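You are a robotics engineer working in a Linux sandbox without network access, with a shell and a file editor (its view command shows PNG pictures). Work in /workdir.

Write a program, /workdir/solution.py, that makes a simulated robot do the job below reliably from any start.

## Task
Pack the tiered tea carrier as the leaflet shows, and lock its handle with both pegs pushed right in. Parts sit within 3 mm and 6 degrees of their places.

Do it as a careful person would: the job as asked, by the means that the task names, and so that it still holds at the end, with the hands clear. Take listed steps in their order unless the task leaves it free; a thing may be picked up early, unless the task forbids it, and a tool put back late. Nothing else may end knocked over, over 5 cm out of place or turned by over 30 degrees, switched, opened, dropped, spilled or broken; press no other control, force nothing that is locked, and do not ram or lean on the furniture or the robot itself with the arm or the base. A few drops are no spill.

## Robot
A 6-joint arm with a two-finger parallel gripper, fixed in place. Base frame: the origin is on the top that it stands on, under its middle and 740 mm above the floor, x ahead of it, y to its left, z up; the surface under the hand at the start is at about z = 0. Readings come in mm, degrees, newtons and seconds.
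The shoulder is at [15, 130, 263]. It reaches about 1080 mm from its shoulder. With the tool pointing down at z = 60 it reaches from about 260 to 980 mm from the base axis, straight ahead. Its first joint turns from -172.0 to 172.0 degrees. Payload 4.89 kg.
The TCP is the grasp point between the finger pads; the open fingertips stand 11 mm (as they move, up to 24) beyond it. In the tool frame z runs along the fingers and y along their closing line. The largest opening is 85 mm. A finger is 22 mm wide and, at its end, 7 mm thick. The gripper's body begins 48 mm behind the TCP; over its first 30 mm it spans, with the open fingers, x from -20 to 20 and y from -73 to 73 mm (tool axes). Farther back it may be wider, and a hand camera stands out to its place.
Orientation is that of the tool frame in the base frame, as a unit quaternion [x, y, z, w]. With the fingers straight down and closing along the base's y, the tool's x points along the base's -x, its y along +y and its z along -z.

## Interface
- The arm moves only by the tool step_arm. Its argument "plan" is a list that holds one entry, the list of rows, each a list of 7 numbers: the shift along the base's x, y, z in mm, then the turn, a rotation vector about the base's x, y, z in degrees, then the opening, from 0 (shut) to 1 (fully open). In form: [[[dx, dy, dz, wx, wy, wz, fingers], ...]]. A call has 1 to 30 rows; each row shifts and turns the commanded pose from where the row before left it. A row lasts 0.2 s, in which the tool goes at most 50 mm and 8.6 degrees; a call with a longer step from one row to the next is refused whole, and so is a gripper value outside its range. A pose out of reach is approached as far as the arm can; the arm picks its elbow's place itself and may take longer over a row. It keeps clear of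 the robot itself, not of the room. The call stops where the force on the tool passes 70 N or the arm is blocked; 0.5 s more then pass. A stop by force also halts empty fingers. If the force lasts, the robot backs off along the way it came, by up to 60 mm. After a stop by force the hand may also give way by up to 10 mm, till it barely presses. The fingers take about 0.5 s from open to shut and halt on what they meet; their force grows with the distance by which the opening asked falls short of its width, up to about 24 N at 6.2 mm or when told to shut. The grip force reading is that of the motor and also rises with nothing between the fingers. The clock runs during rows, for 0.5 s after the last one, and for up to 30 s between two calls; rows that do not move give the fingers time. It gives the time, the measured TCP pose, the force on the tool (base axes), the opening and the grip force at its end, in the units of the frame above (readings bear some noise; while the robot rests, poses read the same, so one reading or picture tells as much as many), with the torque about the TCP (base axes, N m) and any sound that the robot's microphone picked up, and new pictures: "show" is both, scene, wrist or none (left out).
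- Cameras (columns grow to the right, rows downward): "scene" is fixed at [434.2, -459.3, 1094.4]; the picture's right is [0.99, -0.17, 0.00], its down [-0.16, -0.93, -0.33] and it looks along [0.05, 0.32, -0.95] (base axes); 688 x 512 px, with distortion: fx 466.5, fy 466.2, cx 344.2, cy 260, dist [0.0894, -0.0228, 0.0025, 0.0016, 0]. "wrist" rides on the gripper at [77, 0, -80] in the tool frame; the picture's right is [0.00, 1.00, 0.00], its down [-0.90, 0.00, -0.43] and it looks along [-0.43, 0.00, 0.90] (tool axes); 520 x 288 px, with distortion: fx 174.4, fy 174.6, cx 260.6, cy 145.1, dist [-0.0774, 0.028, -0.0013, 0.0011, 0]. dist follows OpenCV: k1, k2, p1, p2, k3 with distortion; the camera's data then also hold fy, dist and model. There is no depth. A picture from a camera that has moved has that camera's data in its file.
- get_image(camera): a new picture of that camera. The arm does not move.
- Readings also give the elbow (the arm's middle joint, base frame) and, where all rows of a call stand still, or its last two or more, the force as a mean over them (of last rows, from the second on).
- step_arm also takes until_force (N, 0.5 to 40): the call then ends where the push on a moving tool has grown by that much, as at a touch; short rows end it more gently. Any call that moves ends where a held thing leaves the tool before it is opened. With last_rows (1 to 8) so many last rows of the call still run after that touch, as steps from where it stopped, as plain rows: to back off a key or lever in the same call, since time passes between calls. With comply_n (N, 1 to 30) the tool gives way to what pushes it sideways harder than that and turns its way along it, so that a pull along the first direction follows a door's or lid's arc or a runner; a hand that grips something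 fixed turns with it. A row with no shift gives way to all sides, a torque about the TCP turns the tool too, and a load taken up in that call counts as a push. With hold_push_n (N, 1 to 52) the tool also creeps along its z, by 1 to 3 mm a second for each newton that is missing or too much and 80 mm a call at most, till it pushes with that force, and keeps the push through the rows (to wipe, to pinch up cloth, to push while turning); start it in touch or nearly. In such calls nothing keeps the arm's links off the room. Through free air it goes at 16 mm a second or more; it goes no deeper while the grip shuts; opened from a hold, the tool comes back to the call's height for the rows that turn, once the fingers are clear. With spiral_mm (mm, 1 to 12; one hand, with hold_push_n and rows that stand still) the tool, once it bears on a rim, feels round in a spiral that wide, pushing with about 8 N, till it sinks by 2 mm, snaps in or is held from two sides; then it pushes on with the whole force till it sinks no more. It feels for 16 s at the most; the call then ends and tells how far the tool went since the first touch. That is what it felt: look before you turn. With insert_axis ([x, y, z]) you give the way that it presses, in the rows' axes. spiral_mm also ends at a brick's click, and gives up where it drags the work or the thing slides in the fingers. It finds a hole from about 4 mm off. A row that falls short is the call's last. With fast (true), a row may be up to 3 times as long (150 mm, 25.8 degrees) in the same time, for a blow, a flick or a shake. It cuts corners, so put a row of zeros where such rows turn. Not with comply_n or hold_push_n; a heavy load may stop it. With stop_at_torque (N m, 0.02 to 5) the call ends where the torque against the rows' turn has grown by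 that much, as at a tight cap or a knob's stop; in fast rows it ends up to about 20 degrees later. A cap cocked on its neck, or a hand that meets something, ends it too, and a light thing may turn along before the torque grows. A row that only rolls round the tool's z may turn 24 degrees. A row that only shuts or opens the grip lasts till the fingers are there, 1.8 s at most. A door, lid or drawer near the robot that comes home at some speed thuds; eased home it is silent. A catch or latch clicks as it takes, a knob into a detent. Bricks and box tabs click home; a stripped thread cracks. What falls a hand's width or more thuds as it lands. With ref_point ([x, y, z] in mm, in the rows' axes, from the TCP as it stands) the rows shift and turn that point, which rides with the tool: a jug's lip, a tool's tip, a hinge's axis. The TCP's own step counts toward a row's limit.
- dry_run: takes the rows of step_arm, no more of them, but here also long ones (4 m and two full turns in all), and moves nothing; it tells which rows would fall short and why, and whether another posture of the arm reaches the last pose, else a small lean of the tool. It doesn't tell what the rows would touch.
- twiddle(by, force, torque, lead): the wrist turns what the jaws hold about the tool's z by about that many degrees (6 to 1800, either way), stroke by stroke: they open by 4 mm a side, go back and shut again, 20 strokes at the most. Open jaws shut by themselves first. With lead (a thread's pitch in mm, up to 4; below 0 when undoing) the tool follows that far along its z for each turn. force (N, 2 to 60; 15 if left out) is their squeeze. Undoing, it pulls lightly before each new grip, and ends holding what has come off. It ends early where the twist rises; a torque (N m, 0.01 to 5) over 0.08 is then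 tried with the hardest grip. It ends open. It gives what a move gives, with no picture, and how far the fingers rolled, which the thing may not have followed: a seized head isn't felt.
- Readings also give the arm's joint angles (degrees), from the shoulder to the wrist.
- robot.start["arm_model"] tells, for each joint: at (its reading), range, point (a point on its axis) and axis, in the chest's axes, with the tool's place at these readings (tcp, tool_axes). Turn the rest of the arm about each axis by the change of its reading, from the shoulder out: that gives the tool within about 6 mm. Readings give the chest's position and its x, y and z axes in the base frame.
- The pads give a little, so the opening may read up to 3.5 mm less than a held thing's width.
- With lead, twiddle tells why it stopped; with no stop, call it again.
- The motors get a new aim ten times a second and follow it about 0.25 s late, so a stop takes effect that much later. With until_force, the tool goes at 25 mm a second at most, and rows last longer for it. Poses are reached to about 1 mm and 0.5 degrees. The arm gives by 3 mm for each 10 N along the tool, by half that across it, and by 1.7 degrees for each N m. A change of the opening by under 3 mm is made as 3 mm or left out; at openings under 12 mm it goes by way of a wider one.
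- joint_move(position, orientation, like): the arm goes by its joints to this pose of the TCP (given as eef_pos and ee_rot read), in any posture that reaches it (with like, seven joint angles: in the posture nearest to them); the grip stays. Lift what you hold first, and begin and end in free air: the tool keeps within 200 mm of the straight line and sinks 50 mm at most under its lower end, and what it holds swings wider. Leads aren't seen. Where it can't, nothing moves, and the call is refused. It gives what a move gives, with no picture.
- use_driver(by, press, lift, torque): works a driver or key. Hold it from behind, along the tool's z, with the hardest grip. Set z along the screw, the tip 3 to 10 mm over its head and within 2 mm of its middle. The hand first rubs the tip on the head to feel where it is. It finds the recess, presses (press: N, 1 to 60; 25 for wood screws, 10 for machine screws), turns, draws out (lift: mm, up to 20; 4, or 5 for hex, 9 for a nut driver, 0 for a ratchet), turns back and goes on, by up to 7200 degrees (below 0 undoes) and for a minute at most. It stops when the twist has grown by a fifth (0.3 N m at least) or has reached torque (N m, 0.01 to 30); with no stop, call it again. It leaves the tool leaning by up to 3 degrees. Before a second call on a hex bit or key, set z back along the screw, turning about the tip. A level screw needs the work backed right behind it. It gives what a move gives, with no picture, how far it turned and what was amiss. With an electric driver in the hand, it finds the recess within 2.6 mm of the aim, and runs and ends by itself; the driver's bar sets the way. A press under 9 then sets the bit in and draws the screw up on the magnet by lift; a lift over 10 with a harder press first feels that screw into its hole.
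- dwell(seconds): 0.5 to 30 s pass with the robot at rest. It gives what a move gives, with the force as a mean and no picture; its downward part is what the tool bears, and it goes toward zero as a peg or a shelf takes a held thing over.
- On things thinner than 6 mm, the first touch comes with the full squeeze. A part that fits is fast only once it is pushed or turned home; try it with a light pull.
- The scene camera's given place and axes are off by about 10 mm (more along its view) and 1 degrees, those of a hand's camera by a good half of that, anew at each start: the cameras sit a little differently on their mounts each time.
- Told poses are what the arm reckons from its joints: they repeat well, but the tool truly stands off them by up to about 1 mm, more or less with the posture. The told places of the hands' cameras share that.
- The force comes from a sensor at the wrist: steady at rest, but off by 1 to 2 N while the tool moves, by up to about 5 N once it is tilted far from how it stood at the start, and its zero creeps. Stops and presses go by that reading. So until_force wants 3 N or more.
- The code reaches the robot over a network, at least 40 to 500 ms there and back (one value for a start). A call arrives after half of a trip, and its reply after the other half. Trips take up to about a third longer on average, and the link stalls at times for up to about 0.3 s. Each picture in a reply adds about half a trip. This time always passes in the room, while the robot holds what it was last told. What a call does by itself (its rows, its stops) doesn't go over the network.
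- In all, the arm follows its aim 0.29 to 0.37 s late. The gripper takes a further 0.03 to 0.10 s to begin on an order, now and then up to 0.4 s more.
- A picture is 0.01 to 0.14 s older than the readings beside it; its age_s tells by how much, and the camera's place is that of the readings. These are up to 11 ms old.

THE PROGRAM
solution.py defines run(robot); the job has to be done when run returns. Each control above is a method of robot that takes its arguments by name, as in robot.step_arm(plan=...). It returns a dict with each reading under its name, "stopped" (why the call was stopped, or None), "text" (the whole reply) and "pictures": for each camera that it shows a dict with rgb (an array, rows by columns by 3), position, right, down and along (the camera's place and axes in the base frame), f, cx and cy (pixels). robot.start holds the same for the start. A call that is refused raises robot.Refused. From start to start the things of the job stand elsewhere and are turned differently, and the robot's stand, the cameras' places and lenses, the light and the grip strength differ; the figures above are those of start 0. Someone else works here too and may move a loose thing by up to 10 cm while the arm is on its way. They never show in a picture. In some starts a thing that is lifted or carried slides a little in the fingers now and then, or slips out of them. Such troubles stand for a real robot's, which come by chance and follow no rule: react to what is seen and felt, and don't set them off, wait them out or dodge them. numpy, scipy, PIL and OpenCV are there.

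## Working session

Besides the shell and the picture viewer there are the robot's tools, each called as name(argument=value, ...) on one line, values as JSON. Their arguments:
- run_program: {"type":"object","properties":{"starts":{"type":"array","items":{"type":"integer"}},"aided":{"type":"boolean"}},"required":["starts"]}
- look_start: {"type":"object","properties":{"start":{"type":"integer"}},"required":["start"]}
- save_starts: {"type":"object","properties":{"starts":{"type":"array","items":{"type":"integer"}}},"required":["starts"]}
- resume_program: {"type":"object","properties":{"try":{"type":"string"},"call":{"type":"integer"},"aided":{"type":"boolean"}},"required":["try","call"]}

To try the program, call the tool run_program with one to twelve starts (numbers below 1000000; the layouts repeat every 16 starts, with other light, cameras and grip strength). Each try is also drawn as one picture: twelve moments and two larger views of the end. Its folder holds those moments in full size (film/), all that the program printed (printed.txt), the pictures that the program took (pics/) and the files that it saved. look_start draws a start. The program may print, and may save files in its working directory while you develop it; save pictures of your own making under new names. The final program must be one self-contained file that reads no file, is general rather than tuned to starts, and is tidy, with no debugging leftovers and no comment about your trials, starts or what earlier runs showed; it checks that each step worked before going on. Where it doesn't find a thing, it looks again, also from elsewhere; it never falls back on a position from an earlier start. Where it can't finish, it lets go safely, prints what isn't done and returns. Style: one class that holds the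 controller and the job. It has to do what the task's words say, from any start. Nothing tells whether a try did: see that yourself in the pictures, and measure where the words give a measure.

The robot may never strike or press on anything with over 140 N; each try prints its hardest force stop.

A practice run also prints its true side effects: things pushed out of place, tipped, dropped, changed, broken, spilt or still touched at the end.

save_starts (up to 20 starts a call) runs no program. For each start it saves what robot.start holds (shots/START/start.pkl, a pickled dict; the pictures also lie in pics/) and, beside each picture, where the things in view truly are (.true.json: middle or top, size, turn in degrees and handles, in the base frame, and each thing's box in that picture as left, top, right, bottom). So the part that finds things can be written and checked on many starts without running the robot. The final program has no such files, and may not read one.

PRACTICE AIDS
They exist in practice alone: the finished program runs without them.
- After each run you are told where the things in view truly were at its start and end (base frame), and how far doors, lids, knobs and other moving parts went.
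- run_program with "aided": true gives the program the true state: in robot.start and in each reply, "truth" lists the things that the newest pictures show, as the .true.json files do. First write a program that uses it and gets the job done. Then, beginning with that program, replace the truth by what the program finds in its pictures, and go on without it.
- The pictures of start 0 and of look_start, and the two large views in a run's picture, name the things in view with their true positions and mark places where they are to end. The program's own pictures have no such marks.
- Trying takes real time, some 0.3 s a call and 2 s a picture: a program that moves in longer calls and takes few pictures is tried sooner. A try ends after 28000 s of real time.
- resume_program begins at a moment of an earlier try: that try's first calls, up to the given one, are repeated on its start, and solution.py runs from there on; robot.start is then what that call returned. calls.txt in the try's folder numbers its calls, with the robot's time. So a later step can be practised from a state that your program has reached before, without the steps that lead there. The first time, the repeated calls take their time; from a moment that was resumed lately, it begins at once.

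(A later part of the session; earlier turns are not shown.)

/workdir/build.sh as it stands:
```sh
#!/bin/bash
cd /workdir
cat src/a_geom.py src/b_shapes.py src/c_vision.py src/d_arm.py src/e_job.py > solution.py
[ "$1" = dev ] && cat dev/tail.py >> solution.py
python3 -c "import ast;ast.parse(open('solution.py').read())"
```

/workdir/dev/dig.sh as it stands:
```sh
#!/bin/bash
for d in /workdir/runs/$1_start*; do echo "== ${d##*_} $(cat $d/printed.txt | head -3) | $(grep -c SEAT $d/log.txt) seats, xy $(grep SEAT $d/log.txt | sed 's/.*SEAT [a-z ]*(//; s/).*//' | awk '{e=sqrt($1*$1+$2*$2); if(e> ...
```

```bash
cd /workdir; dev/dig.sh 053
```

```text
== start251012  | 9 seats, xy 1.5 z 1.0 | 13.8 0.3 14.8 0.4  | 
== start262013  | 9 seats, xy 1.0 z 0.0 | 13.9 0.7 13.0 1.5 0.6  | 
== start273014  | 9 seats, xy 1.2 z 0.3 | 14.0 1.2 0.2 15.0 -0.1  | 
== start284015  | 9 seats, xy 1.4 z 0.5 | 14.0 0.4 13.2 -0.2  | [54]  the green caddy slipped;[134]  the green caddy slipped;[318]  the lid slipped;
== start295016  | 9 seats, xy 1.4 z 1.3 | 13.2 -0.1 14.0 -0.2  | [67]  the yellow caddy slipped;
== start306017  | 9 seats, xy 1.2 z 0.1 | 13.3 -0.1 14.9 0.7  | 
== start317018  | 9 seats, xy 1.2 z 1.1 | 13.3 0.7 14.3 0.1  | 
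== start328019  | 9 seats, xy 1.4 z 0.1 | 14.7 0.5 14.7 0.3  | 
== start339020  | 9 seats, xy 0.9 z 1.1 | 13.5 0.6 18.0 0.7  | 
== start350021  | 9 seats, xy 1.2 z 1.6 | 15.5 0.8 13.4 0.7  | [69]  the yellow caddy slipped;[167]  the cup tier slipped;[269]  the handle slipped;
== start361022  | 9 seats, xy 1.1 z 1.7 | 15.4 0.4 14.2 -0.2  | 
== start372023  | 9 seats, xy 1.0 z 0.6 | 13.8 1.0 12.4 0.9  | 
```

```bash
cd /workdir; cat src/a_geom.py src/b_shapes.py
```

```text
"""Pack the tiered tea carrier and lock its handle with both pegs.

Lengths are in mm and angles in degrees. A pose is a 4 x 4 matrix in the base frame. A part's
own frame has its origin in the middle of its underside and its x along its length.
"""
import itertools
from functools import partial
from types import SimpleNamespace

import cv2
import numpy as np
from scipy.ndimage import uniform_filter
from scipy.optimize import minimize
from scipy.spatial.transform import Rotation


# ---------------------------------------------------------------- poses

def pose(x=0.0, y=0.0, z=0.0, yaw=0.0, pitch=0.0, roll=0.0):
    T = np.eye(4)
    T[:3, :3] = Rotation.from_euler("ZYX", [yaw, pitch, roll], degrees=True).as_matrix()
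    T[:3, 3] = x, y, z
    return T


def twist(step):
    """The pose of a small step: a shift, then a rotation vector in radians."""
    T = np.eye(4)
    T[:3, :3] = Rotation.from_rotvec(step[3:]).as_matrix()
    T[:3, 3] = step[:3]
    return T


def untwist(T):
    return np.r_[T[:3, 3], Rotation.from_matrix(T[:3, :3]).as_rotvec()]


def inv(T):
    return np.linalg.inv(T)


def about(point, T):
    """The same motion with its turn made about a point."""
    return pose(*point) @ T @ inv(pose(*point))


def carry(T, points):
    return points @ np.swapaxes(T[..., :3, :3], -1, -2) + T[..., None, :3, 3]


def wrap(angle, period=360.0):
    return (angle + period / 2) % period - period / 2


def yaw_of(T):
    return np.degrees(np.arctan2(T[1, 0], T[0, 0]))


def tilt_of(T):
    return np.degrees(np.arccos(np.clip(T[2, 2], -1, 1)))


def gap(A, B):
    """The level distance between two poses."""
    return np.linalg.norm(A[:2, 3] - B[:2, 3])


def ring(radius, count, z=0.0, x=0.0):
    a = (np.arange(count) + 0.5) * 2 * np.pi / count
    return np.c_[x + radius * np.cos(a), radius * np.sin(a), np.full(count, z)]


def lattice(xs, ys, zs):
    return np.array(list(itertools.product(xs, ys, zs)), float)


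def corners(box):
    return lattice(box[0:2], box[2:4], box[4:6])


def cheapest(options, costs, count):
    """The few options that cost least, in order; an endless cost rules one out."""
    return [options[i] for i in np.argsort(costs)[:count] if np.isfinite(costs[i])]

# ---------------------------------------------------------------- the parts' shapes
# A box is (x0, x1, y0, y1, z0, z1). An edge sample is a row of 13 numbers: its place, its
# direction, the normals of the two faces that meet there, and its sort.

SMOOTH, CREASE, BRIGHT_RIM = 0, 1, 2


def both_ends(*boxes):
    return [b for x0, x1, *rest in boxes for b in ((x0, x1, *rest), (-x1, -x0, *rest))]


def rim_boxes(a, b, inner_a, inner_b, z0, z1):
    return both_ends((inner_a, a, -b, b, z0, z1)) + [(-a, a, inner_b, b, z0, z1), (-a, a, -b, -inner_b, z0, z1)]


def box_edges(boxes, spacing):
    """Samples of the outward edges of a body that is made of boxes."""
    rows, eye, solid = [], np.eye(3), np.array(boxes, float).reshape(-1, 3, 2)
    for box, axis, i, j in itertools.product(solid, range(3), (0, 1), (0, 1)):
        u, v = (axis + 1) % 3, (axis + 2) % 3
        length = box[axis, 1] - box[axis, 0]
        count = max(1, round(length / spacing))
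        for k in range(count):
            place = eye[axis] * (box[axis, 0] + length * (k + 0.5) / count) + eye[u] * box[u, i] + eye[v] * box[v, j]
            rows.append([*place, *eye[axis], *eye[u] * (2 * i - 1), *eye[v] * (2 * j - 1), CREASE])
    edges = np.unique(np.array(rows), axis=0)
    for a, b in ((1, 1), (1, -1), (-1, 1)):
        probe = (edges[:, :3] + 0.2 * (a * edges[:, 6:9] + b * edges[:, 9:12]))[:, None]
        edges = edges[~((probe > solid[..., 0]) & (probe < solid[..., 1])).all(2).any(1)]
    return edges


def circle_edge(radius, z, count, x=0.0, up=1, outward=1, sort=CREASE):
    out = ring(1, count)
    face = np.tile([0, 0, up], (count, 1))
    return np.c_[ring(radius, count, z, x), np.cross(face, out), face, outward * out, np.full(count, sort)]


def side_edges(radius, z, flare=0.0, count=48):
    """Samples round a turned wall; only those on the outline show."""
    out = ring(1, count)
    facets = [carry(pose(yaw=turn * 180 / count), out) - [0, 0, flare] for turn in (-1, 1)]
    return np.c_[ring(radius, count, z), out * flare + [0, 0, 1], *facets, np.full(count, SMOOTH)]


def round_boxes(radius, z0, z1):
    return [(-radius * a, radius * a, -radius * b, radius * b, z0, z1) for a, b in ((0.92, 0.38), (0.7, 0.7), (0.38, 0.92))]


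def box_halo(x0, x1, b, top, margin, spacing=20):
    """Rows (x, y, height, outward x, outward y) of places just beside an oblong."""
    xs = np.linspace(x0, x1, int((x1 - x0) / spacing) + 4)[1:-1]
    ys = np.linspace(-b, b, int(2 * b / spacing) + 4)[1:-1]
    return np.array([(x, s * (b + margin), top, 0, s) for x in xs for s in (-1, 1)]
                    + [(x + s * margin, y, top, s, 0) for y in ys for x, s in ((x0, -1), (x1, 1))], float)


def moved_boxes(boxes, T):
    points = np.array([carry(T, corners(box)) for box in boxes])
    return np.stack([points.min(1), points.max(1)], 2).reshape(-1, 6)


def moved_edges(edges, T):
    return np.c_[carry(T, edges[:, :3]), (edges[:, 3:12].reshape(-1, 3, 3) @ T[:3, :3].T).reshape(-1, 9), edges[:, 12]]


def hull(boxes):
    return np.c_[boxes[:, 0::2].min(0), boxes[:, 1::2].max(0)].reshape(1, 6)


def round_halo(radius, top):
    return np.c_[ring(radius, 16, top), ring(1, 16)[:, :2]]


def make_body(boxes, lumps, period, **more):
    """boxes: for keeping clear; lumps: convex pieces, by their corners; period: the turn that leaves the part the same."""
    middle = (lumps.min((0, 1)) + lumps.max((0, 1))) / 2
    return SimpleNamespace(boxes=boxes, lumps=lumps, period=period, middle=middle, size=np.linalg.norm(lumps - middle, axis=2).max(), **more)


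def make_shape(boxes, edges, skin, halo, period, cell, colours, profile=()):
    """skin: (colour, points) that show from above; cell: the step of a search for the part;
    colours: what its middle may look like; profile: the radii and heights of a turned part."""
    lumps = [np.vstack([ring(radius, 20, z) for radius, z in profile])] if profile else [corners(box) for box in boxes]
    return make_body(np.array(boxes, float), np.array(lumps), period, edges=np.vstack(edges), skin=skin, halo=halo,
                     cell=cell, colours=colours, height=skin[-1][1][0, 2])


def tier_shape(pockets, radius, ribs):
    boxes = rim_boxes(80, 55, 74, 49, 5, 51) + [(-80, 80, -55, 55, 5, 14)]
    edges = [box_edges(boxes, 7)] + [circle_edge(radius, 14, 20, x, outward=-1) for x in pockets]
    rim = np.vstack([lattice(range(-60, 61, 20), (-52, 52), [51]), lattice((-77, 77), range(-40, 41, 20), [51])])
    skin = [("red", rim), ("red", np.vstack([ring(radius / 2, 5, 10, x) for x in pockets])),
            ("gold", np.vstack([lattice(ribs, (-14, 0, 14), [14]), lattice((-30, 0, 30), (-29, 29), [14])]))]
    return make_shape(boxes + [(-73, 73, -48, 48, 0, 5)], edges, skin, box_halo(-80, 80, 55, 51, 7), 180, 6, ("red", "gold"))


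def frame_shape():
    boxes = rim_boxes(97, 63, 74, 49, 0, 18) + [(-97, 97, -63, 63, 0, 13)]
    boxes += both_ends((82.3, 91.7, -17.8, 17.8, 0, 139), (82.3, 91.7, -10, 10, 0, 166.5))
    skin = [("dark", lattice(range(-90, 91, 30), (-56, -20, 20, 56), [18])),
            ("dark", lattice((-87, 87), (-6, 6), (60, 100, 135, 155)))]
    return make_shape(boxes, [box_edges(boxes, 7)], skin, box_halo(-97, 97, 63, 18, 8), 180, 7, ("dark",))


def lid_shape():
    boxes = [(-80, 80, -55, 55, 5, 13)]
    edges = [box_edges(boxes, 6), circle_edge(9.3, 31, 14)]
    skin = [("red", lattice((-75, -55, -35, 35, 55, 75), (-50, -28, 0, 28, 50), [13])), ("red", lattice([0], (-34, 34), [13]))]
    boxes += [(-73, 73, -48, 48, 0, 5)] + round_boxes(10, 13, 31)
    return make_shape(boxes, edges, skin, box_halo(-80, 80, 55, 13, 7), 180, 6, ("red", "yellow"))


def handle_shape():
    boxes = [(-81.2, 81.2, -18, 18, 0, 12), (-114, 114, 11, 18, 0, 12), (-114, 114, -18, -11, 0, 12),
             (-62, 62, -7, 7, 38, 52), (-62.5, 62.5, -8.9, 8.9, 40, 50)]
    boxes += both_ends((92.8, 114, -18, 18, 0, 12), (48.5, 59.5, -7, 7, 12, 38))
    skin = [("dark", lattice((-108, -72, -40, -15, 15, 40, 72, 108), (-12, 12), [12])), ("dark", lattice(range(-56, 57, 28), [0], [48]))]
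    return make_shape(boxes, [box_edges(boxes, 5)], skin, box_halo(-114, 114, 18, 12, 7), 180, 5, ("dark",))


def peg_shape():
    """The origin is under the head's middle and the shank points along x."""
    boxes = [(-8.6, 8.6, -7.6, 7.6, 0.4, 19.6), (8.6, 29, -4, 4, 1, 8)]
    tip = [(33.7, y, z, 0, 1, 0, 1, 0, 0, 0, 0, s, CREASE) for y in (-1.2, 0, 1.2) for z, s in ((2.6, -1), (6.4, 1))]
    edges = box_edges(boxes, 2.5)
    skin = [("tan", lattice((-4, 4), (-4, 4), [17])), ("tan", lattice((14, 19, 24, 29), [0], [6]))]
    head, shank = box_halo(-9, 9, 8, 20, 5, 9), box_halo(9, 34, 4, 8, 5, 9)
    halo = np.vstack([head[head[:, 3] < 1], shank[shank[:, 3] > -1]])
    return make_shape(boxes + [(29, 34, -2, 2, 2.5, 6.5)], [edges[edges[:, 0] < 28.9], tip], skin, halo, 360, 3, ("tan",))


def caddy_shape(colour):
    edges = [circle_edge(23.7, 33, 40), circle_edge(23.3, 0.5, 24, up=-1)] + [side_edges(23.7, z) for z in (6, 13, 20, 27)]
    skin = [(colour, np.vstack([ring(19, 10, 33), ring(8, 4, 33)]))]
    return make_shape(round_boxes(23.5, 0, 33), edges, skin, round_halo(29, 33), 0, 4, (colour,), ((23.5, 0), (23.7, 33)))


def cup_shape():
    edges = [circle_edge(20, 32.7, 32, sort=BRIGHT_RIM), circle_edge(17.7, 32.7, 32, outward=-1, sort=BRIGHT_RIM)]
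    edges += [side_edges(r, z, 0.1) for r, z in ((18, 14), (18.7, 20))]
    skin = [("white", np.vstack([ring(18, 12, 33), ring(8, 4, 33)]))]
    boxes, profile = round_boxes(18.5, 12, 32) + round_boxes(15, 0, 12), ((13.8, 0), (16.3, 3), (17.9, 8), (19.9, 33))
    return make_shape(boxes, edges, skin, round_halo(25, 33), 0, 3, ("white",), profile)


SHAPES = {
    "frame": frame_shape(),
    "caddy tier": tier_shape((-34, 34), 25, (-5, 0, 5)),
    "cup tier": tier_shape((-47, 0, 47), 18.7, (-23.5, 23.5)),
    "lid": lid_shape(),
    "handle": handle_shape(),
    "green caddy": caddy_shape("green"),
    "yellow caddy": caddy_shape("yellow"),
    "cup": cup_shape(),
    "peg": peg_shape(),
}
KINDS = list(SHAPES)

# How a part may lie after a fall. Each lie comes from an earlier one by a turn about z and a tip backwards about y.
# Then follow the height of the part's middle in both, and the width along y and the period in the new one.
LIES = {
    "peg on end": ("peg", 0, 90, 10, 9, 16, 360),
    "peg upside down": ("peg on end", 0, 90, 9, 10, 16, 360),
    "peg on its left side": ("peg on end", 90, 90, 9, 8, 20, 360),
    "peg on its right side": ("peg on end", -90, 90, 9, 8, 20, 360),
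    "cup on its side": ("cup", 0, 85, 20, 18.9, 39, 360),
    "cup upside down": ("cup on its side", 0, 95, 18.9, 13, 39, 0),
    "green caddy on its side": ("green caddy", 0, 90, 16.5, 23.7, 47.5, 360),
    "green caddy upside down": ("green caddy on its side", 0, 90, 23.7, 16.5, 47.5, 0),
    "yellow caddy on its side": ("yellow caddy", 0, 90, 16.5, 23.7, 47.5, 360),
    "yellow caddy upside down": ("yellow caddy on its side", 0, 90, 23.7, 16.5, 47.5, 0),
    "handle on its edge": ("handle", 90, 27, 26, 31.3, 228, 360),
    "handle on its side": ("handle on its edge", 0, 75.7, 31.3, 14.5, 228, 360),
    "lid upside down": ("lid", 0, 180, 15.5, 15.5, 110, 180),
}


def tip_over(lie):
    """The pose that the frame of the earlier lie has in this one."""
    _, turn, tip, before, after, *_ = LIES[lie]
    return pose(z=after, pitch=-tip) @ pose(z=-before, yaw=turn)


def own_frame(lie):
    """The pose that a part's own frame has in the frame of one of its lies."""
    return tip_over(lie) @ own_frame(LIES[lie][0]) if lie in LIES else np.eye(4)


def lying_shape(lie):
    shape = SHAPES[next(kind for kind in KINDS if lie.startswith(kind + " "))]
    T = own_frame(lie)
    return make_body(moved_boxes(shape.boxes, T), carry(T, shape.lumps), LIES[lie][6])


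SHAPES.update({lie: lying_shape(lie) for lie in LIES})

LEAFLET = np.array([[-210, 210, -3, 3, 0, 297]], float), pose(y=-67, roll=-26.8)
LEAFLET_TILES = carry(LEAFLET[1], lattice(range(-220, 220, 44), [0], range(-8, 297, 44))[:, None] + corners((0, 44, -4, 4, 0, 44)))
BEHIND_LEAFLET = np.array([[-210, 210, 0, 130, 0, 120], [-1500, 1500, 130, 400, 0, 1500]], float)

# The leaflet's steps: each part with its place in the frame.
STEPS = [
    ("caddy tier", pose(z=13)),
    ("green caddy", pose(-34, 0, 22.5)),
    ("yellow caddy", pose(34, 0, 22.5)),
    ("cup tier", pose(z=59)),
    ("cup", pose(0, 0, 68.5)),
    ("cup", pose(-47, 0, 68.5)),
    ("cup", pose(47, 0, 68.5)),
    ("lid", pose(z=105)),
    ("handle", pose(z=139)),
    ("peg", pose(-100.6, 0, 151)),
    ("peg", pose(100.6, 0, 151, 180)),
]


def joined(members):
    """One shape from shapes at poses that are about square to one another, less the edges where they touch."""
    boxes, edges = [], []
    for shape, T in members:
        boxes.append(moved_boxes(shape.boxes, pose(*T[:3, 3], 180 * round(yaw_of(T) / 180))))
        edges.append(moved_edges(shape.edges, T))
    for i, j in itertools.permutations(range(len(members)), 2):
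        points = edges[i][:, None, :3]
        edges[i] = edges[i][~((points > boxes[j][:, 0::2] - 1.2) & (points < boxes[j][:, 1::2] + 1.2)).all(2).any(1)]
    return SimpleNamespace(boxes=np.vstack(boxes), edges=np.vstack(edges), period=180)
```

```bash
cd /workdir; sed -n 55,535p src/c_vision.py
```

```text
    return (uv[..., 1] + 0.5).clip(0, height - 1).astype(np.intp), (uv[..., 0] + 0.5).clip(0, width - 1).astype(np.intp)


def mask_hand(view, opening, margin):
    h, tip = opening / 2, fingertip(opening)
    pieces = [corners((-11, 11, h, h + 7, tip - 38, tip)), corners((-9, 9, h, h + 14, tip - 38, tip - 4)),
              np.array([(x, y, z) for x in (-15, 15) for y, z in ((h, tip - 37), (h + 30, tip - 37), (max(66, h + 34), -75), (h * 0.4, -70))]),
              corners((-20, 20, 0, 37, -80, -56))]
    hand = np.zeros_like(view.valid)
    for piece, side in itertools.product(pieces, (-1, 1)):
        ahead = carry(inv(view.camera) @ view.tool, piece * [1, side, 1]).clip([-np.inf, -np.inf, 11])
        uv = project(view, carry(view.camera, ahead))[0]
        cv2.fillConvexPoly(hand, cv2.convexHull(uv.round().astype(np.int32)), 1)
    view.valid[cv2.dilate(hand, cv2.getStructuringElement(cv2.MORPH_ELLIPSE, (2 * margin + 1,) * 2)) > 0] = 0


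def table_tone(view):
    """The table top is the bluest of the large bright areas."""
    tone = view.tone[view.valid > 0][::5]
    tone = tone[tone[:, 2] > np.percentile(tone[:, 2], 90) - 0.9]
    blue = tone[:, 1] - tone[:, 0]
    low, high = np.percentile(blue, [70, 90])
    return np.median(tone[(blue >= low) & (blue <= high)], axis=0)


def colour_map(view, colour):
    """How well each pixel fits a colour, from 0 to 1."""
    if colour not in view.maps:
        fit = np.ones(view.valid.shape, np.float32)
        for channel, ((low, high), soft) in enumerate(zip(COLOURS[colour], (0.05, 0.06, 0.4))):
            value = view.tone[..., channel] - view.table[channel]
            fit = np.minimum(fit, np.minimum(value - low, high - value) / soft + 0.5)
        view.maps[colour] = fit.clip(0, 1) * view.valid
    return view.maps[colour]


def blocked(points, eye, boxes, margin):
    """Which points are hidden from the eye by boxes that are grown by a margin."""
    ray = (eye - points)[:, None] + 1e-9
    a, b = (boxes[:, 0::2] - margin - points[:, None]) / ray, (boxes[:, 1::2] + margin - points[:, None]) / ray
    return (np.minimum(a, b).max(2).clip(0) < np.maximum(a, b).min(2).clip(None, 1)).any(1)


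# ---------------------------------------------------------------- finding a part by its colours

def colour_score(shape, view, places, yaw):
    """How much the picture looks like the part at each of these places, from 0 to 1."""
    turn = pose(yaw=yaw)[:3, :3].T.astype(np.float32)
    places = places.astype(np.float32)[:, None]
    total, seen, own = 0, 0, np.maximum.reduce([colour_map(view, UNLIKE_GOLD.get(colour, colour)) for colour, _ in shape.skin])
    for colour, points in shape.skin:
        at = pixels(view, project(view, places + points.astype(np.float32) @ turn)[0])
        total = total + colour_map(view, colour)[at].sum(1) / (view.valid[at].sum(1) + 0.5)
        seen = seen + view.valid[at].mean(1) / len(shape.skin)
    beside = places + shape.halo[:, :3].astype(np.float32) @ turn
    near_side = ((view.camera[:2, 3] - beside[..., :2]) * (shape.halo[:, 3:] @ turn[:2, :2])).sum(2) > 0
    beside[..., 2] = np.where(near_side, places[..., 2], beside[..., 2])
    at = pixels(view, project(view, beside)[0])
    other = view.valid[at] - own[at]
    apart = np.where(places[..., 2] < 2, (other + colour_map(view, "table")[at]) / 2, other).sum(1) / (view.valid[at].sum(1) + 0.5)
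    return total / len(shape.skin) * apart * (seen / 0.7).clip(0, 1)


def search(shape, view, centre, radius, count):
    """The best few distinct poses of a part that stands within a radius of a centre."""
    steps = np.arange(-(radius // shape.cell), radius // shape.cell + 1) * shape.cell
    places = np.stack(np.meshgrid(steps, steps, [0]), -1).reshape(-1, 3)
    places = (places[np.linalg.norm(places, axis=1) <= radius] + centre).astype(np.float32)
    at = pixels(view, project(view, places + np.float32([0, 0, shape.height]))[0])
    places = places[np.maximum.reduce([colour_map(view, colour)[at] for colour in shape.colours]) > (0.3 if radius > 50 else -1)]
    size = np.linalg.norm(shape.halo[:, :2], axis=1).max()
    at = pixels(view, project(view, places[:, None] + ring(size + 12, 12, 10).astype(np.float32))[0])
    places = places[(colour_map(view, "table")[at].sum(1) >= 0.33 * view.valid[at].sum(1)) | (centre[2] > 2)]
    if not len(places):
        return []
    yaws = np.arange(0, max(shape.period, 1), min(20, 700 / size))
    scores = np.array([colour_score(shape, view, places, yaw) for yaw in yaws])
    best, found = scores.max(0), []
    while len(found) < count and best.max() > 0.3:
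        i = best.argmax()
        near = places[i] + lattice(*[np.linspace(-1, 1, 5) * shape.cell] * 2, [0])
        turns = yaws[scores[:, i].argmax()] + np.linspace(-1, 1, 7 if shape.period else 1) * min(20, 700 / size)
        fine = np.array([colour_score(shape, view, near, yaw) for yaw in turns])
        weight = np.exp((fine - fine.max()) / 0.02)
        found.append(pose(*weight.sum(0) @ near / weight.sum(), weight.sum(1) @ turns / weight.sum()))
        best[np.linalg.norm(places - places[i], axis=1) < max(30, 0.5 * size)] = 0
    return found


# ---------------------------------------------------------------- fitting a part's edges

def match_edges(shape, T, view, reach, screens=()):
    """Look, up to reach pixels aside, for the picture's edge at each edge sample that is in view."""
    eye = carry(inv(T), view.camera[None, :3, 3])[0]
    edges = shape.edges
    sight = eye - edges[:, :3]
    front = np.c_[(edges[:, 6:9] * sight).sum(1), (edges[:, 9:12] * sight).sum(1)] > 0
    outline = front[:, 0] != front[:, 1]
    points = carry(T, edges[:, :3])
    uv, depth = project(view, points)
    along = project(view, points + edges[:, 3:6] @ T[:3, :3].T)[0] - uv
    length = np.linalg.norm(along, axis=1)
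    keep = (outline | (front[:, 0] & (edges[:, 12] != SMOOTH))) & (view.valid[pixels(view, uv)] > 0)
    keep &= length > 0.3 * view.K[0, 0] / np.maximum(depth, 10)
    keep[keep] = ~blocked(edges[keep, :3], eye, shape.boxes, -0.45)
    for boxes, S in screens:
        into = inv(S)
        keep[keep] = ~blocked(carry(into, points[keep]), carry(into, view.camera[None, :3, 3])[0], boxes, 0.7)
    edges, uv, outline, along = edges[keep], uv[keep], outline[keep], along[keep] / length[keep, None]
    normal = np.c_[along[:, 1], -along[:, 0]]

    apart = uv[None] - uv[:, None]
    rival = (np.abs(normal @ normal.T) > 0.9) & (np.abs((apart * normal[:, None]).sum(2)) < 2.6)
    rival &= (np.abs((apart * along[:, None]).sum(2)) < 5) & (outline[None] >= outline[:, None])
    rival &= np.linalg.norm(np.cross(edges[None, :, :3] - edges[:, None, :3], edges[:, None, 3:6]), axis=2) > 2.5
    keep = ~rival.any(1)
    edges, uv, outline, along, normal = edges[keep], uv[keep], outline[keep], along[keep], normal[keep]
    if not len(uv):
        return None

    # Blur makes a thin bright rim look wider than it is.
    rim = edges[:, 12] == BRIGHT_RIM
    inward = ((project(view, carry(T, edges[:, :3] - 1.15 * edges[:, 9:12]))[0] - uv) * normal).sum(1)
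    blur = (rim * (inward - np.sign(inward) * np.cbrt(np.abs(inward) ** 3 + 1.5)))[:, None] * normal

    offsets = np.arange(-reach - 1, reach + 1.01, 0.25)
    profile = 0
    for aside in (-1, 0, 1):
        grid = ((uv + blur)[:, None] + offsets[:, None] * normal[:, None] + aside * along[:, None]).astype(np.float32)
        profile = profile + cv2.remap(view.rgb, grid[..., 0], grid[..., 1], cv2.INTER_CUBIC, borderMode=cv2.BORDER_REPLICATE)
    change = (profile[:, 4:] - profile[:, :-4]) * 40 / np.exp(view.table[2])
    slope = np.linalg.norm(change, axis=2)
    slope[rim] = (np.sign(inward)[:, None] * (change @ [1.8, 0.5, -0.6]))[rim]
    inner, offsets = slope[:, 2:-2], offsets[4:-4]
    merit = ((inner >= slope[:, 1:-3]) & (inner > slope[:, 3:-1])) * inner.clip(0, 50) * np.exp(-(offsets / reach) ** 2)
    i, rows = merit.argmax(1), np.arange(len(uv))
    before, peak, after = slope[rows, i], slope[rows, i + 2], slope[rows, i + 4]
    offset = offsets[i] + 0.5 * np.clip(0.5 * (before - after) / np.minimum(before - 2 * peak + after, -1e-6), -1, 1)
    hit = (merit.max(1) > 0) & (peak > 7)
    weight = hit * (peak / 30).clip(0, 1) * np.where(outline | rim, 1, 0.6)
    return SimpleNamespace(points=edges[:, :3], pixel=uv + offset[:, None] * normal, normal=normal, weight=weight,
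                           heading=edges[:, 3:6] ** 2, outline=outline | rim, close=hit & (np.abs(offset) < 0.9))


def edge_rows(match, T, view, scale):
    """Weighted misfits in pixels, and how they change with a step of the part and of the camera."""
    points = carry(T, match.points)
    uv, depth = project(view, points)
    misfit = ((uv - match.pixel) * match.normal).sum(1)
    pull = np.c_[match.normal, -(match.normal * uv).sum(1)] @ view.K / depth.clip(10)[:, None]
    on_part = pull @ view.camera[:3, :3].T @ T[:3, :3]
    weight = (match.weight / np.sqrt(1 + (misfit / scale) ** 2))[:, None]
    return (weight[:, 0] * misfit, weight * np.c_[on_part, np.cross(match.points, on_part)],
            -weight * np.c_[pull, np.cross(carry(inv(view.camera), points), pull)])


ON_TABLE, PERCHED = (30, 30, 0.01, 0.01, 0.01, 20), (5, 5, 2, 3, 3, 5)


def firmness(spread):
    return np.diag(0.7 / np.r_[spread[:3], np.radians(spread[3:])])


def fit_edges(shape, T, views, spread=ON_TABLE, reach=3.0, screens=()):
    """Refine a pose. spread: how far it may be off along and about its own axes; screens: what may hide
    the part. Gives the pose, the share of the outline that fits and the number of its samples."""
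    prior = firmness(spread if shape.period else (*spread[:5], 0.001))
    start, step, matches = T, np.zeros(6), []
    for span in (reach, reach, (reach + 1.5) / 2, 1.75, 1.5, 1.5):
        matches = [(m, view) for view in views if (m := match_edges(shape, T, view, span, screens))]
        for _ in range(3 * bool(matches)):
            rows = [edge_rows(m, T, view, span / 4) for m, view in matches]
            A = np.vstack([r[1] for r in rows] + [prior])
            step = step - np.linalg.lstsq(A, np.concatenate([r[0] for r in rows] + [prior @ step]), rcond=None)[0]
            T = start @ twist(step)
    count = sum((m.heading[m.outline].sum(0) for m, _ in matches), np.zeros(3))
    close = sum((m.heading[m.outline & m.close].sum(0) for m, _ in matches), np.zeros(3))
    share = close.sum() / (count.sum() + 3)
    return SimpleNamespace(shape=shape, T=T, share=(share + ((close + 3 * share) / (count + 3))[:2].min()) / 2, count=count.sum(), matches=matches)


def search_edges(shape, T, view, screens, count):
    """Rough poses within a hand's width of T: those at which most of the outline falls on edges that run the same way."""
    across, down = (cv2.Sobel(cv2.GaussianBlur(view.rgb, (0, 0), 0.8), cv2.CV_32F, dx, 1 - dx) / np.exp(view.table[2]) for dx in (1, 0))
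    slopes = np.array([np.linalg.norm(np.cos(a) * down - np.sin(a) * across, axis=2) for a in np.radians(range(0, 180, 15))])
    lines = (2 * slopes - 0.3).clip(0, 1) * (slopes > 0.95 * slopes.max(0)) * view.valid
    lines = uniform_filter(lines, (1, 3, 3))
    shifts, options, scores = lattice(*[range(-110, 111, 5)] * 2, [0]), [], []
    for turned in (T @ pose(yaw=yaw) for yaw in range(-90, 90, 3)):
        if match := match_edges(shape, turned, view, 1, screens):
            normal, points = match.normal[match.outline], carry(turned, match.points[match.outline])
            heading = np.round(np.degrees(np.arctan2(normal[:, 0], -normal[:, 1])) / 15).astype(int) % 12
            at = pixels(view, project(view, np.float32(shifts[:, None] + points))[0])
            scores += list(lines[(heading, *at)].sum(1) / (view.valid[at].sum(1) + 0.3 * len(points) + 10))
            options += [(turned, shift) for shift in shifts]
    return [pose(*shift) @ turned for turned, shift in cheapest(options, -np.array(scores), count)]


def calibrate(fits, views, mount):
    """Find the hand camera's true mount from parts on the table that several pictures show.
    fits: for each part its shape, its pose and its edges matched in those pictures."""
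    prior = np.zeros((6 + 6 * len(fits),) * 2)
    prior[:6, :6] = firmness((8, 8, 8, 0.8, 0.8, 0.8))
    for i in range(6, len(prior), 6):
        prior[i:i + 6, i:i + 6] = firmness((100, 100, 0.1, 0.03, 0.03, 100))
    starts = [fit.T for fit in fits]
    step = np.r_[untwist(inv(CAMERA_MOUNT) @ mount), np.zeros(6 * len(fits))]
    for reach in (2.5, 2.0, 1.5, 1.5, 0):
        for scale in (4 * reach, reach, 0.5, 0.4) if reach else ():
            A, b = [prior], [prior @ step]
            for i, fit in enumerate(fits):
                for match, view in fit.matches:
                    misfit, by_part, by_camera = edge_rows(match, fit.T, view, scale)
                    A.append(np.c_[by_camera, np.zeros((len(misfit), 6 * i)), by_part, np.zeros((len(misfit), 6 * (len(fits) - i - 1)))])
                    b.append(misfit)
            step = step - np.linalg.lstsq(np.vstack(A), np.concatenate(b), rcond=None)[0]
            mount = CAMERA_MOUNT @ twist(step[:6])
            for view in views:
                view.camera = view.tool @ mount
            for fit, start, own in zip(fits, starts, step[6:].reshape(-1, 6)):
                fit.T = start @ twist(own)
        for fit in fits if reach else ():
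            fit.matches = [(m, view) for _, view in fit.matches if (m := match_edges(fit.shape, fit.T, view, reach))]
    return mount


# ---------------------------------------------------------------- telling a part from other things

def goldness(views, T, points):
    """High on a tier's gold inlay, low in its red pockets even where they glare."""
    at = [(view, pixels(view, project(view, carry(T, points))[0])) for view in views]
    return -np.concatenate([view.tone[p][view.valid[p] > 0, :2].sum(1) for view, p in at] + [[0]]).mean()


def judge(kind, T, views, screens=()):
    """Fit a part to all the pictures that show it, and rate how well both outline and colours agree."""
    shape, spread = SHAPES[kind], ON_TABLE if T[2, 3] < 2 and tilt_of(T) < 1 else PERCHED
    views = [view for view in views if shown(shape, T, view) > 0.55]
    fit = fit_edges(shape, T, views, spread, screens=screens)
    if 0.3 < fit.share < 0.65:
        others = [fit_edges(shape, fit.T @ pose(*shift), views, spread, screens=screens) for shift in ring(5, 4)]
        fit = max([fit] + others, key=lambda other: other.share + 0.1 * (other is fit))
    scores = sorted(colour_score(shape, view, fit.T[None, :3, 3], yaw_of(fit.T))[0] for view in views)
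    fit.quality = fit.share * (np.mean(scores[len(scores) // 3:] or [0]) if tilt_of(T) < 15 else 0.5)
    if "tier" in kind and tilt_of(T) < 15:
        two = goldness(views, fit.T, lattice((-24, 24), (-8, 0, 8), [12])) < goldness(views, fit.T, lattice((-2, 2), (-8, 0, 8), [12]))
        fit.quality *= two == (kind == "caddy tier")
    return fit


def shown(shape, T, view):
    """The share of a part that lies in the usable area of a picture."""
    return view.valid[pixels(view, project(view, carry(T, shape.edges[::5, :3]))[0])].mean()


def best_guess(kind, views, centre, radius):
    """The rough pose of a big part, from the one picture that shows it best."""
    shape, best, most = SHAPES[kind], None, 0.4
    for view in views:
        for T in search(shape, view, centre, radius, 2):
            fit = fit_edges(shape, T, [view])
            quality = fit.share * colour_score(shape, view, fit.T[None, :3, 3], yaw_of(fit.T))[0] * shown(shape, fit.T, view)
            if quality > most:
                best, most = fit.T, quality
        if most > 0.62:
            break
    return best


def table_outline(views):
    """The hull of the largest patch of the table's plane that looks like the table top."""
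    steps = np.arange(-1400, 1400, 14, dtype=np.float32)
    grid = np.dstack([*np.meshgrid(steps, steps), np.zeros((len(steps),) * 2, np.float32)])
    at = [(view, pixels(view, project(view, grid)[0])) for view in views]
    votes = sum(colour_map(view, "table")[p] - 0.5 * view.valid[p] for view, p in at)
    patches = cv2.connectedComponents(cv2.morphologyEx((votes > 0.3).astype(np.uint8), cv2.MORPH_OPEN, np.ones((3, 3), np.uint8)))[1]
    return cv2.convexHull(np.ascontiguousarray(grid[patches == np.bincount(patches.ravel())[1:].argmax() + 1, :2]))


def find_leaflet(views, centre, radius):
    """The pose of the leaning board: paper all over, table before it, no paper beside or above it."""
    def on_board(xs, ups):
        return lattice(xs, ups, [0]) @ np.array([[1, 0, 0], [0, 0.451, 0.892], [0, 0, 0]]) - [0, 67, 0]

    inside, across = (12, 80, 150, 220, 285), (-198, -100, 0, 100, 198)
    probes = [("paper", 1, on_board(across, inside)), ("paper", 1, on_board(across, [12])), ("paper", 1, on_board(across[::4], inside)),
              ("paper", 0, on_board([-225], inside)), ("paper", 0, on_board([225], inside)), ("paper", 0, on_board(across, [315])),
              ("table", 1, lattice(across, [-82], [0]))]

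    def rate(places, yaw, probes):
        score = 1
        for colour, wanted, points in probes:
            points = (places[:, None] + carry(pose(yaw=yaw), points)).astype(np.float32)
            at = [(view, pixels(view, project(view, points)[0])) for view in views]
            good = sum((view.valid[p] * (1 - wanted) + (2 * wanted - 1) * colour_map(view, colour)[p]).sum(1) for view, p in at)
            score = score * (good + 0.3) / (sum(view.valid[p].sum(1) for view, p in at) + 1)
        return score

    places = centre + lattice(*[np.arange(-radius, radius + 1, 16)] * 2, [0])
    if radius > 100:
        places = places[rate(places, 0, [("paper", 1, ring(20, 4, 110)), ("paper", 1, ring(20, 4, 150))]) > 0.25]
    yaws = np.arange(0, 360, 6)
    for cell, least in ((8, 0.01), (4, 0.04), (2, 0.06)):
        scores = np.array([rate(places, yaw, probes) for yaw in yaws]).reshape(len(yaws), -1)
        if scores.max(initial=0) < least:
            return None
        i, j = np.unravel_index(scores.argmax(), scores.shape)
        best = pose(*places[j], yaws[i])
        places, yaws = places[j] + lattice(*[np.arange(-3, 4) * cell] * 2, [0]), yaws[i] + np.arange(-3, 4) * cell / 4
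    return best


# ---------------------------------------------------------------- a part that has fallen

def silhouette(view, lumps):
    """The pixels that convex lumps, given by their corners in the base frame, take up."""
    image = np.zeros_like(view.valid)
    for uv, depth in zip(*project(view, lumps)):
        if depth.min() > 10:
            cv2.fillConvexPoly(image, cv2.convexHull((16 * uv).astype(np.int32)), 1, shift=4)
    return image


def before_table(view, outline):
    """The pixels whose lines of sight end on the table."""
    rays = np.c_[outline[:, 0], np.zeros(len(outline))] - view.camera[:3, 3]
    sides = np.cross(np.roll(rays, -1, axis=0), rays)
    sides *= np.sign(sides[0] @ rays.mean(0))
    rows, columns = np.ogrid[:view.valid.shape[0], :view.valid.shape[1]]
    return np.all([a * columns + b * rows + c > 0 for a, b, c in sides @ view.camera[:3, :3] @ inv(view.K)], axis=0)


def make_mask(kind, view, known):
    """Which pixels have a part's colours (tint), and which could belong to it (solid): on the bare table, all that isn't table.
    known: the table's outline and the lumps of other parts and of the leaflet; those with the part's colours don't count."""
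    tint = np.maximum.reduce([colour_map(view, colour) for colour in SHAPES[kind].colours])
    distinct = np.maximum.reduce([colour_map(view, UNLIKE_GOLD.get(colour, colour)) for colour in SHAPES[kind].colours])
    solid, valid = 1 - colour_map(view, "table"), view.valid * before_table(view, known.outline)
    for lumps in known.parts + known.leaflet:
        area = cv2.dilate(silhouette(view, lumps), np.ones((5, 5), np.uint8)) * valid > 0
        solid[area] = tint[area] = distinct[area]
        valid[area] = tint[area].sum() < 0.3 * area.sum()
    return SimpleNamespace(K=view.K, camera=view.camera, valid=valid, tint=tint * valid, solid=solid * valid)


def unsupported(points, known):
    """How far points are from the table or a known part."""
    distance = points[:, 2]
    for lump in itertools.chain(*known.parts):
        distance = np.minimum(distance, np.linalg.norm(points - points.clip(lump.min(0), lump.max(0)), axis=1))
    return distance


def locate(shape, masks, known, place, radius, count):
    """The few spots round a place where the pictures agree best on a lump of the part's colour and size
    that rests on the table or on a known part."""
    cell, reach = shape.size / 5, shape.size + 5
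    steps = np.arange(-radius - shape.size, radius + shape.size, cell)
    grid = (np.stack(np.meshgrid(steps, steps, np.arange(0, 200, cell)), -1) + [*place[:2], 0]).astype(np.float32)
    at = [(mask, pixels(mask, project(mask, grid)[0])) for mask in masks]
    tint = np.mean([np.where(mask.valid[p], mask.tint[p], 0.6) for mask, p in at], axis=0)
    solid = np.min([np.where(mask.valid[p], mask.solid[p], 0.6) for mask, p in at], axis=0)
    filled = tint * solid * (sum(mask.valid[p] for mask, p in at) > 1)
    score = uniform_filter(filled, 5) * (1 - uniform_filter(tint, (13, 13, 1))) ** 2
    grid, score, spots = grid[score > 0.06].astype(float), score[score > 0.06], []
    score *= (unsupported(grid, known) < reach) & (np.linalg.norm(grid[:, :2] - place[:2], axis=1) < radius)
    while len(spots) < count and score.any():
        spots.append(grid[score.argmax()])
        score[np.linalg.norm((grid - spots[-1]) * [1, 1, 0.3], axis=1) < 1.5 * shape.size] = 0
    return spots


def close_up(mask, point, radius):
    """The piece of a mask round a point, at a set size."""
    uv, depth = project(mask, point[None])
    zoom = 64 * max(depth[0], 10) / (mask.K[0, 0] * radius)
    A = np.c_[zoom * np.eye(2), 64 - zoom * uv[0]]
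    solid, valid = (cv2.warpAffine(image, A, (128, 128)) for image in (mask.solid, mask.valid))
    return SimpleNamespace(K=np.r_[A, [[0, 0, 1]]] @ mask.K, camera=mask.camera, valid=valid, solid=solid * valid)


def overlap(shape, T, masks):
    """How well a part's silhouette agrees with some close-ups, from 0 to 1."""
    both, either = 0, 100
    for mask in masks:
        inside = silhouette(mask, carry(T, shape.lumps))
        around = cv2.dilate(inside, np.ones((13, 13), np.uint8)) - inside
        both += cv2.mean(mask.solid, inside)[0] * cv2.countNonZero(inside)
        either += cv2.countNonZero(inside * mask.valid) + cv2.mean(mask.solid, around)[0] * cv2.countNonZero(around)
    return both / either


def fit_silhouette(shape, T, masks):
    """Refine a rough pose in all six ways. A level pose is preferred, and none may reach into the table."""
    scale = np.r_[np.full(3, shape.size / 6), 0.15, 0.15, 0.15 * bool(shape.period)]

    def moved(step):
        return T @ about(shape.middle, twist(step * scale))

    def cost(step):
        S = moved(step)
        return (0.04 * tilt_of(S) - 0.5 * min(carry(S, shape.lumps)[..., 2].min(), 0)) / shape.size - overlap(shape, S, masks)

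    step = np.zeros(6)
    for reach in (1.5, -1.5, 1, -0.5):
        best = minimize(cost, step, method="Nelder-Mead", options={"initial_simplex": step + reach * np.eye(7, 6), "maxfev": 120})
        step = best.x
    return moved(step), -best.fun


def level_pose(shape, middle, yaw):
    """A level pose with the part's middle at a point, or standing on the table if it is about that low."""
    T = pose(*middle, yaw) @ pose(*-shape.middle)
    T[2, 3] *= T[2, 3] > 2.5
    return T


def middle_of(shape, T):
    return carry(T, shape.middle[None])[0]


def levelled(shape, T):
    return level_pose(shape, middle_of(shape, T), yaw_of(T))


def band(views, T):
    """How clearly a line runs round a caddy where its lid should end."""
    total = 0
    for view in views:
        sight = view.camera[:3, 3] - carry(T, ring(23.7, 72, 16))
        facing = (ring(1, 72) @ T[:3, :3].T * sight).sum(1) / np.linalg.norm(sight, axis=1)
        uv = np.float32([project(view, carry(T, ring(23.7, 72, z)))[0] for z in np.arange(18, 28.1, 0.5)])
        tone = uniform_filter(cv2.remap(view.tone, uv[..., 0], uv[..., 1], cv2.INTER_CUBIC), (1, 5, 1), mode="wrap")
        ridge = np.linalg.norm(2 * tone[5:-5] - tone[:-10] - tone[10:], axis=2)
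        total += (ridge * (facing - 0.3).clip(0) * view.valid[pixels(view, uv[10])]).sum(1).max()
    return total


def redness(views, T):
    """Above 0 if the pictures agree that a lid's top is red and its underside is not."""
    face = carry(T, lattice((-55, -35, 35, 55), (-28, 0, 28), [9]))
    at = [(view, pixels(view, project(view, face)[0])) for view in views]
    return sum(np.sign((inv(T) @ view.camera)[2, 3]) * (colour_map(view, "red")[p] - 0.4 * view.valid[p]).sum() for view, p in at)


def rough_poses(shape, spot, slant, masks, count):
    """The few turns of a slanted part at a spot that suit some close-ups best, each also end for end and, for a round part, crosswise."""
    poses = [level_pose(shape, spot, yaw) @ about(shape.middle, slant) for yaw in range(0, 360 if shape.period else 1, 15)]
    poses = [pose(z=-min(carry(T, shape.lumps)[..., 2].min(), 0)) @ T for T in poses]
    poses = cheapest(poses, [-overlap(shape, T, masks) for T in poses], count)
    return [T @ about(shape.middle, pose(yaw=turn)) for T in poses for turn in range(0, shape.period or 1, 180 if len(shape.lumps) > 1 else 90)]


def find_lie(kind, views, known, place):
    """How a part lies near a place that several pictures show from different sides, with a rating of how well that fits them.
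    A big part may also lean on something, and its edges tell more than its silhouette."""
    masks = [make_mask(kind, view, known) for view in views]
    spot = (locate(SHAPES[kind], masks, known, place, 50, 1) or [place])[0]
    masks, fits, big = [close_up(mask, spot, 2 * SHAPES[kind].size) for mask in masks], [], SHAPES[kind].period == 180
    lies, slants = [kind] + [lie for lie in LIES if lie.startswith(kind + " ")], big * [pose(roll=35), pose(roll=65), pose(pitch=50)]
    for lie, slant, count in [(lie, pose(), 1) for lie in lies] + [(kind, slant, 4) for slant in slants]:
        shape, own = SHAPES[lie], own_frame(lie)
        for T in rough_poses(shape, spot, slant, masks, count):
            T, rating = fit_silhouette(shape, T, masks)
            starts = [T @ own] + ([levelled(shape, T) @ own, fit_edges(SHAPES[kind], T @ own, views, (8,) * 6, 9).T] if big else [])
            edges = max((fit_edges(SHAPES[kind], start, views, (3, 3, 3, 4, 4, 4)) for start in starts), key=lambda fit: fit.share)
            T = edges.T @ inv(own) if edges.share > 0.5 else T
            hovering = 0 if big else np.clip(unsupported(carry(T, np.vstack(shape.lumps)), known).min() - 3, 0, 5)
            fits.append(SimpleNamespace(lie=lie, T=T, rating=rating + (edges.share - rating) * (0.6 if big else 0.3) - 0.02 * hovering))
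    best = max(fits, key=lambda fit: fit.rating + 0.05 * (big and tilt_of(fit.T @ own_frame(fit.lie)) < 70))
    if big:
        T = best.T @ own_frame(best.lie)
        if kind == "lid" and redness(views, T) < 0:
            T = T @ about((0, 0, 9), pose(roll=180))
        options = [(lie, T @ pose(yaw=turn) @ inv(own_frame(lie))) for lie in lies if not lie.endswith("edge") for turn in (0, 180)]
        best.lie, best.T = min(options, key=lambda option: tilt_of(option[1]) - 45 * (option[0] == kind))
    if kind.endswith("caddy"):
        other = {kind: kind + " upside down", kind + " upside down": kind}.get(best.lie, best.lie)
        ends = [(best.lie, best.T), (other, best.T @ pose(yaw=180))]
        best.lie, best.T = max(ends, key=lambda end: band(views, end[1] @ own_frame(end[0])) * (1.15 if end[0] == kind else 1))
    return best
```

View /workdir/runs/053_start350021/film.png

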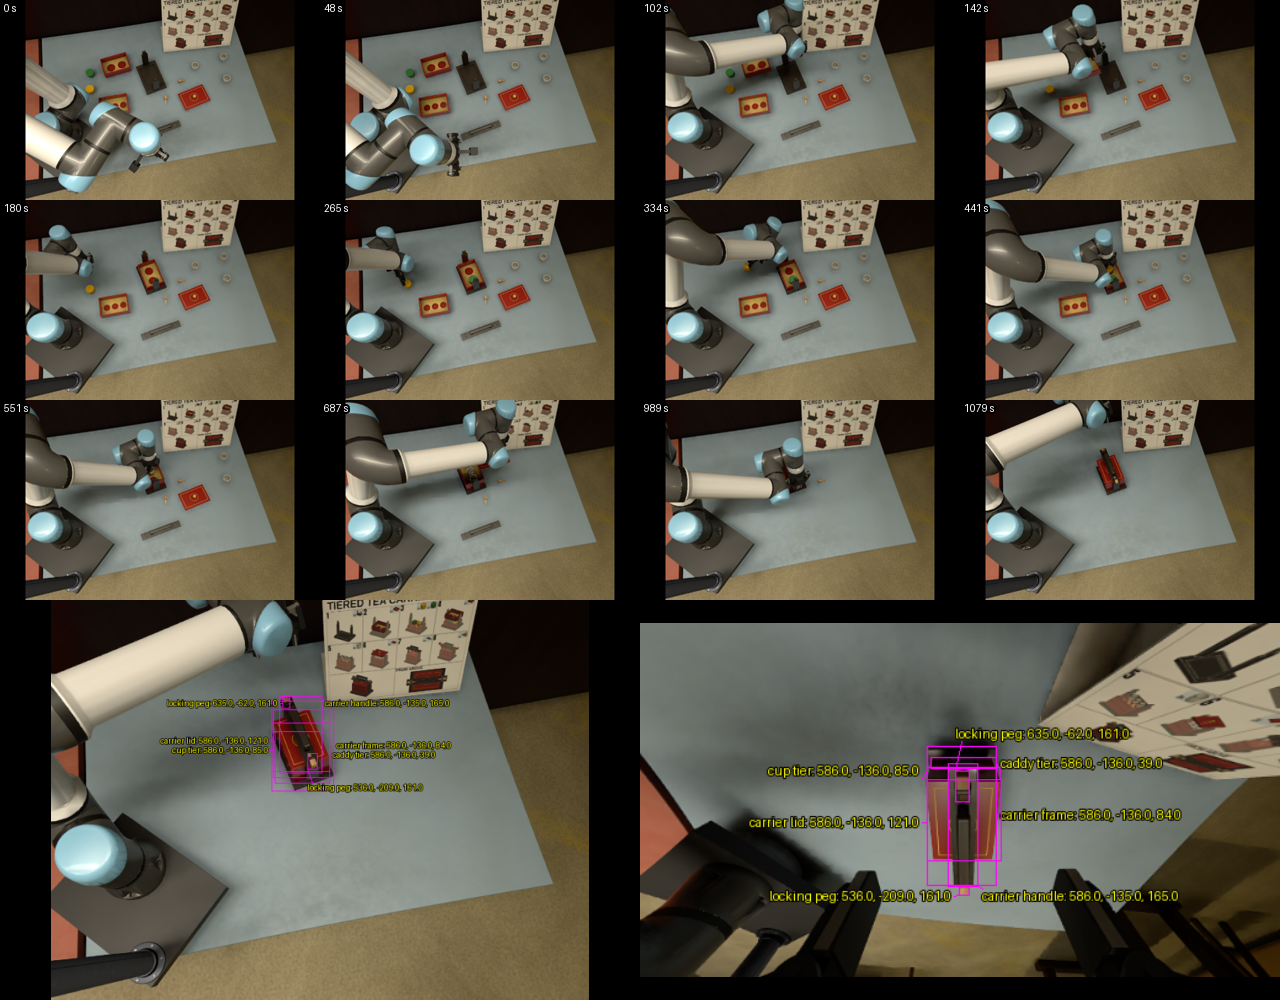

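```bash
cd /workdir; ./build.sh; tail -4 solution.py; grep -nE "open\(|pickle|import os|truth|print\(|TODO|dev/" solution.py; python3 - <<'E'
import ast,re
s=open('/workdir/solution.py').read(); t=ast.parse(s)
names=[n.name for n in ast.walk(t) if isinstance(n,(ast.FunctionDef,ast.ClassDef))]
for n in t.body:
    if isinstance(n,ast.Assign):
        names+=[x.id for tg in n.targets for x in ast.walk(tg) if isinstance(x,ast.Name)]
print('used once:',[n for n in set(names) if len(re.findall(r'\b'+n+r'\b',s))<2])
print('classes',[n.name for n in t.body if isinstance(n,ast.ClassDef)],len(s.splitlines()))
E
md5sum solution.py; cp solution.py dev/final_054.py
```

```text
def run(robot):
    Packer(robot).pack()
1966:            print(f"Not done, because {trouble}. Still to be packed: {left}.")
used once: ['__init__']
classes ['Packer'] 1971
c24e9f88ecbd2d53919fa877bec2e70f  solution.py
```

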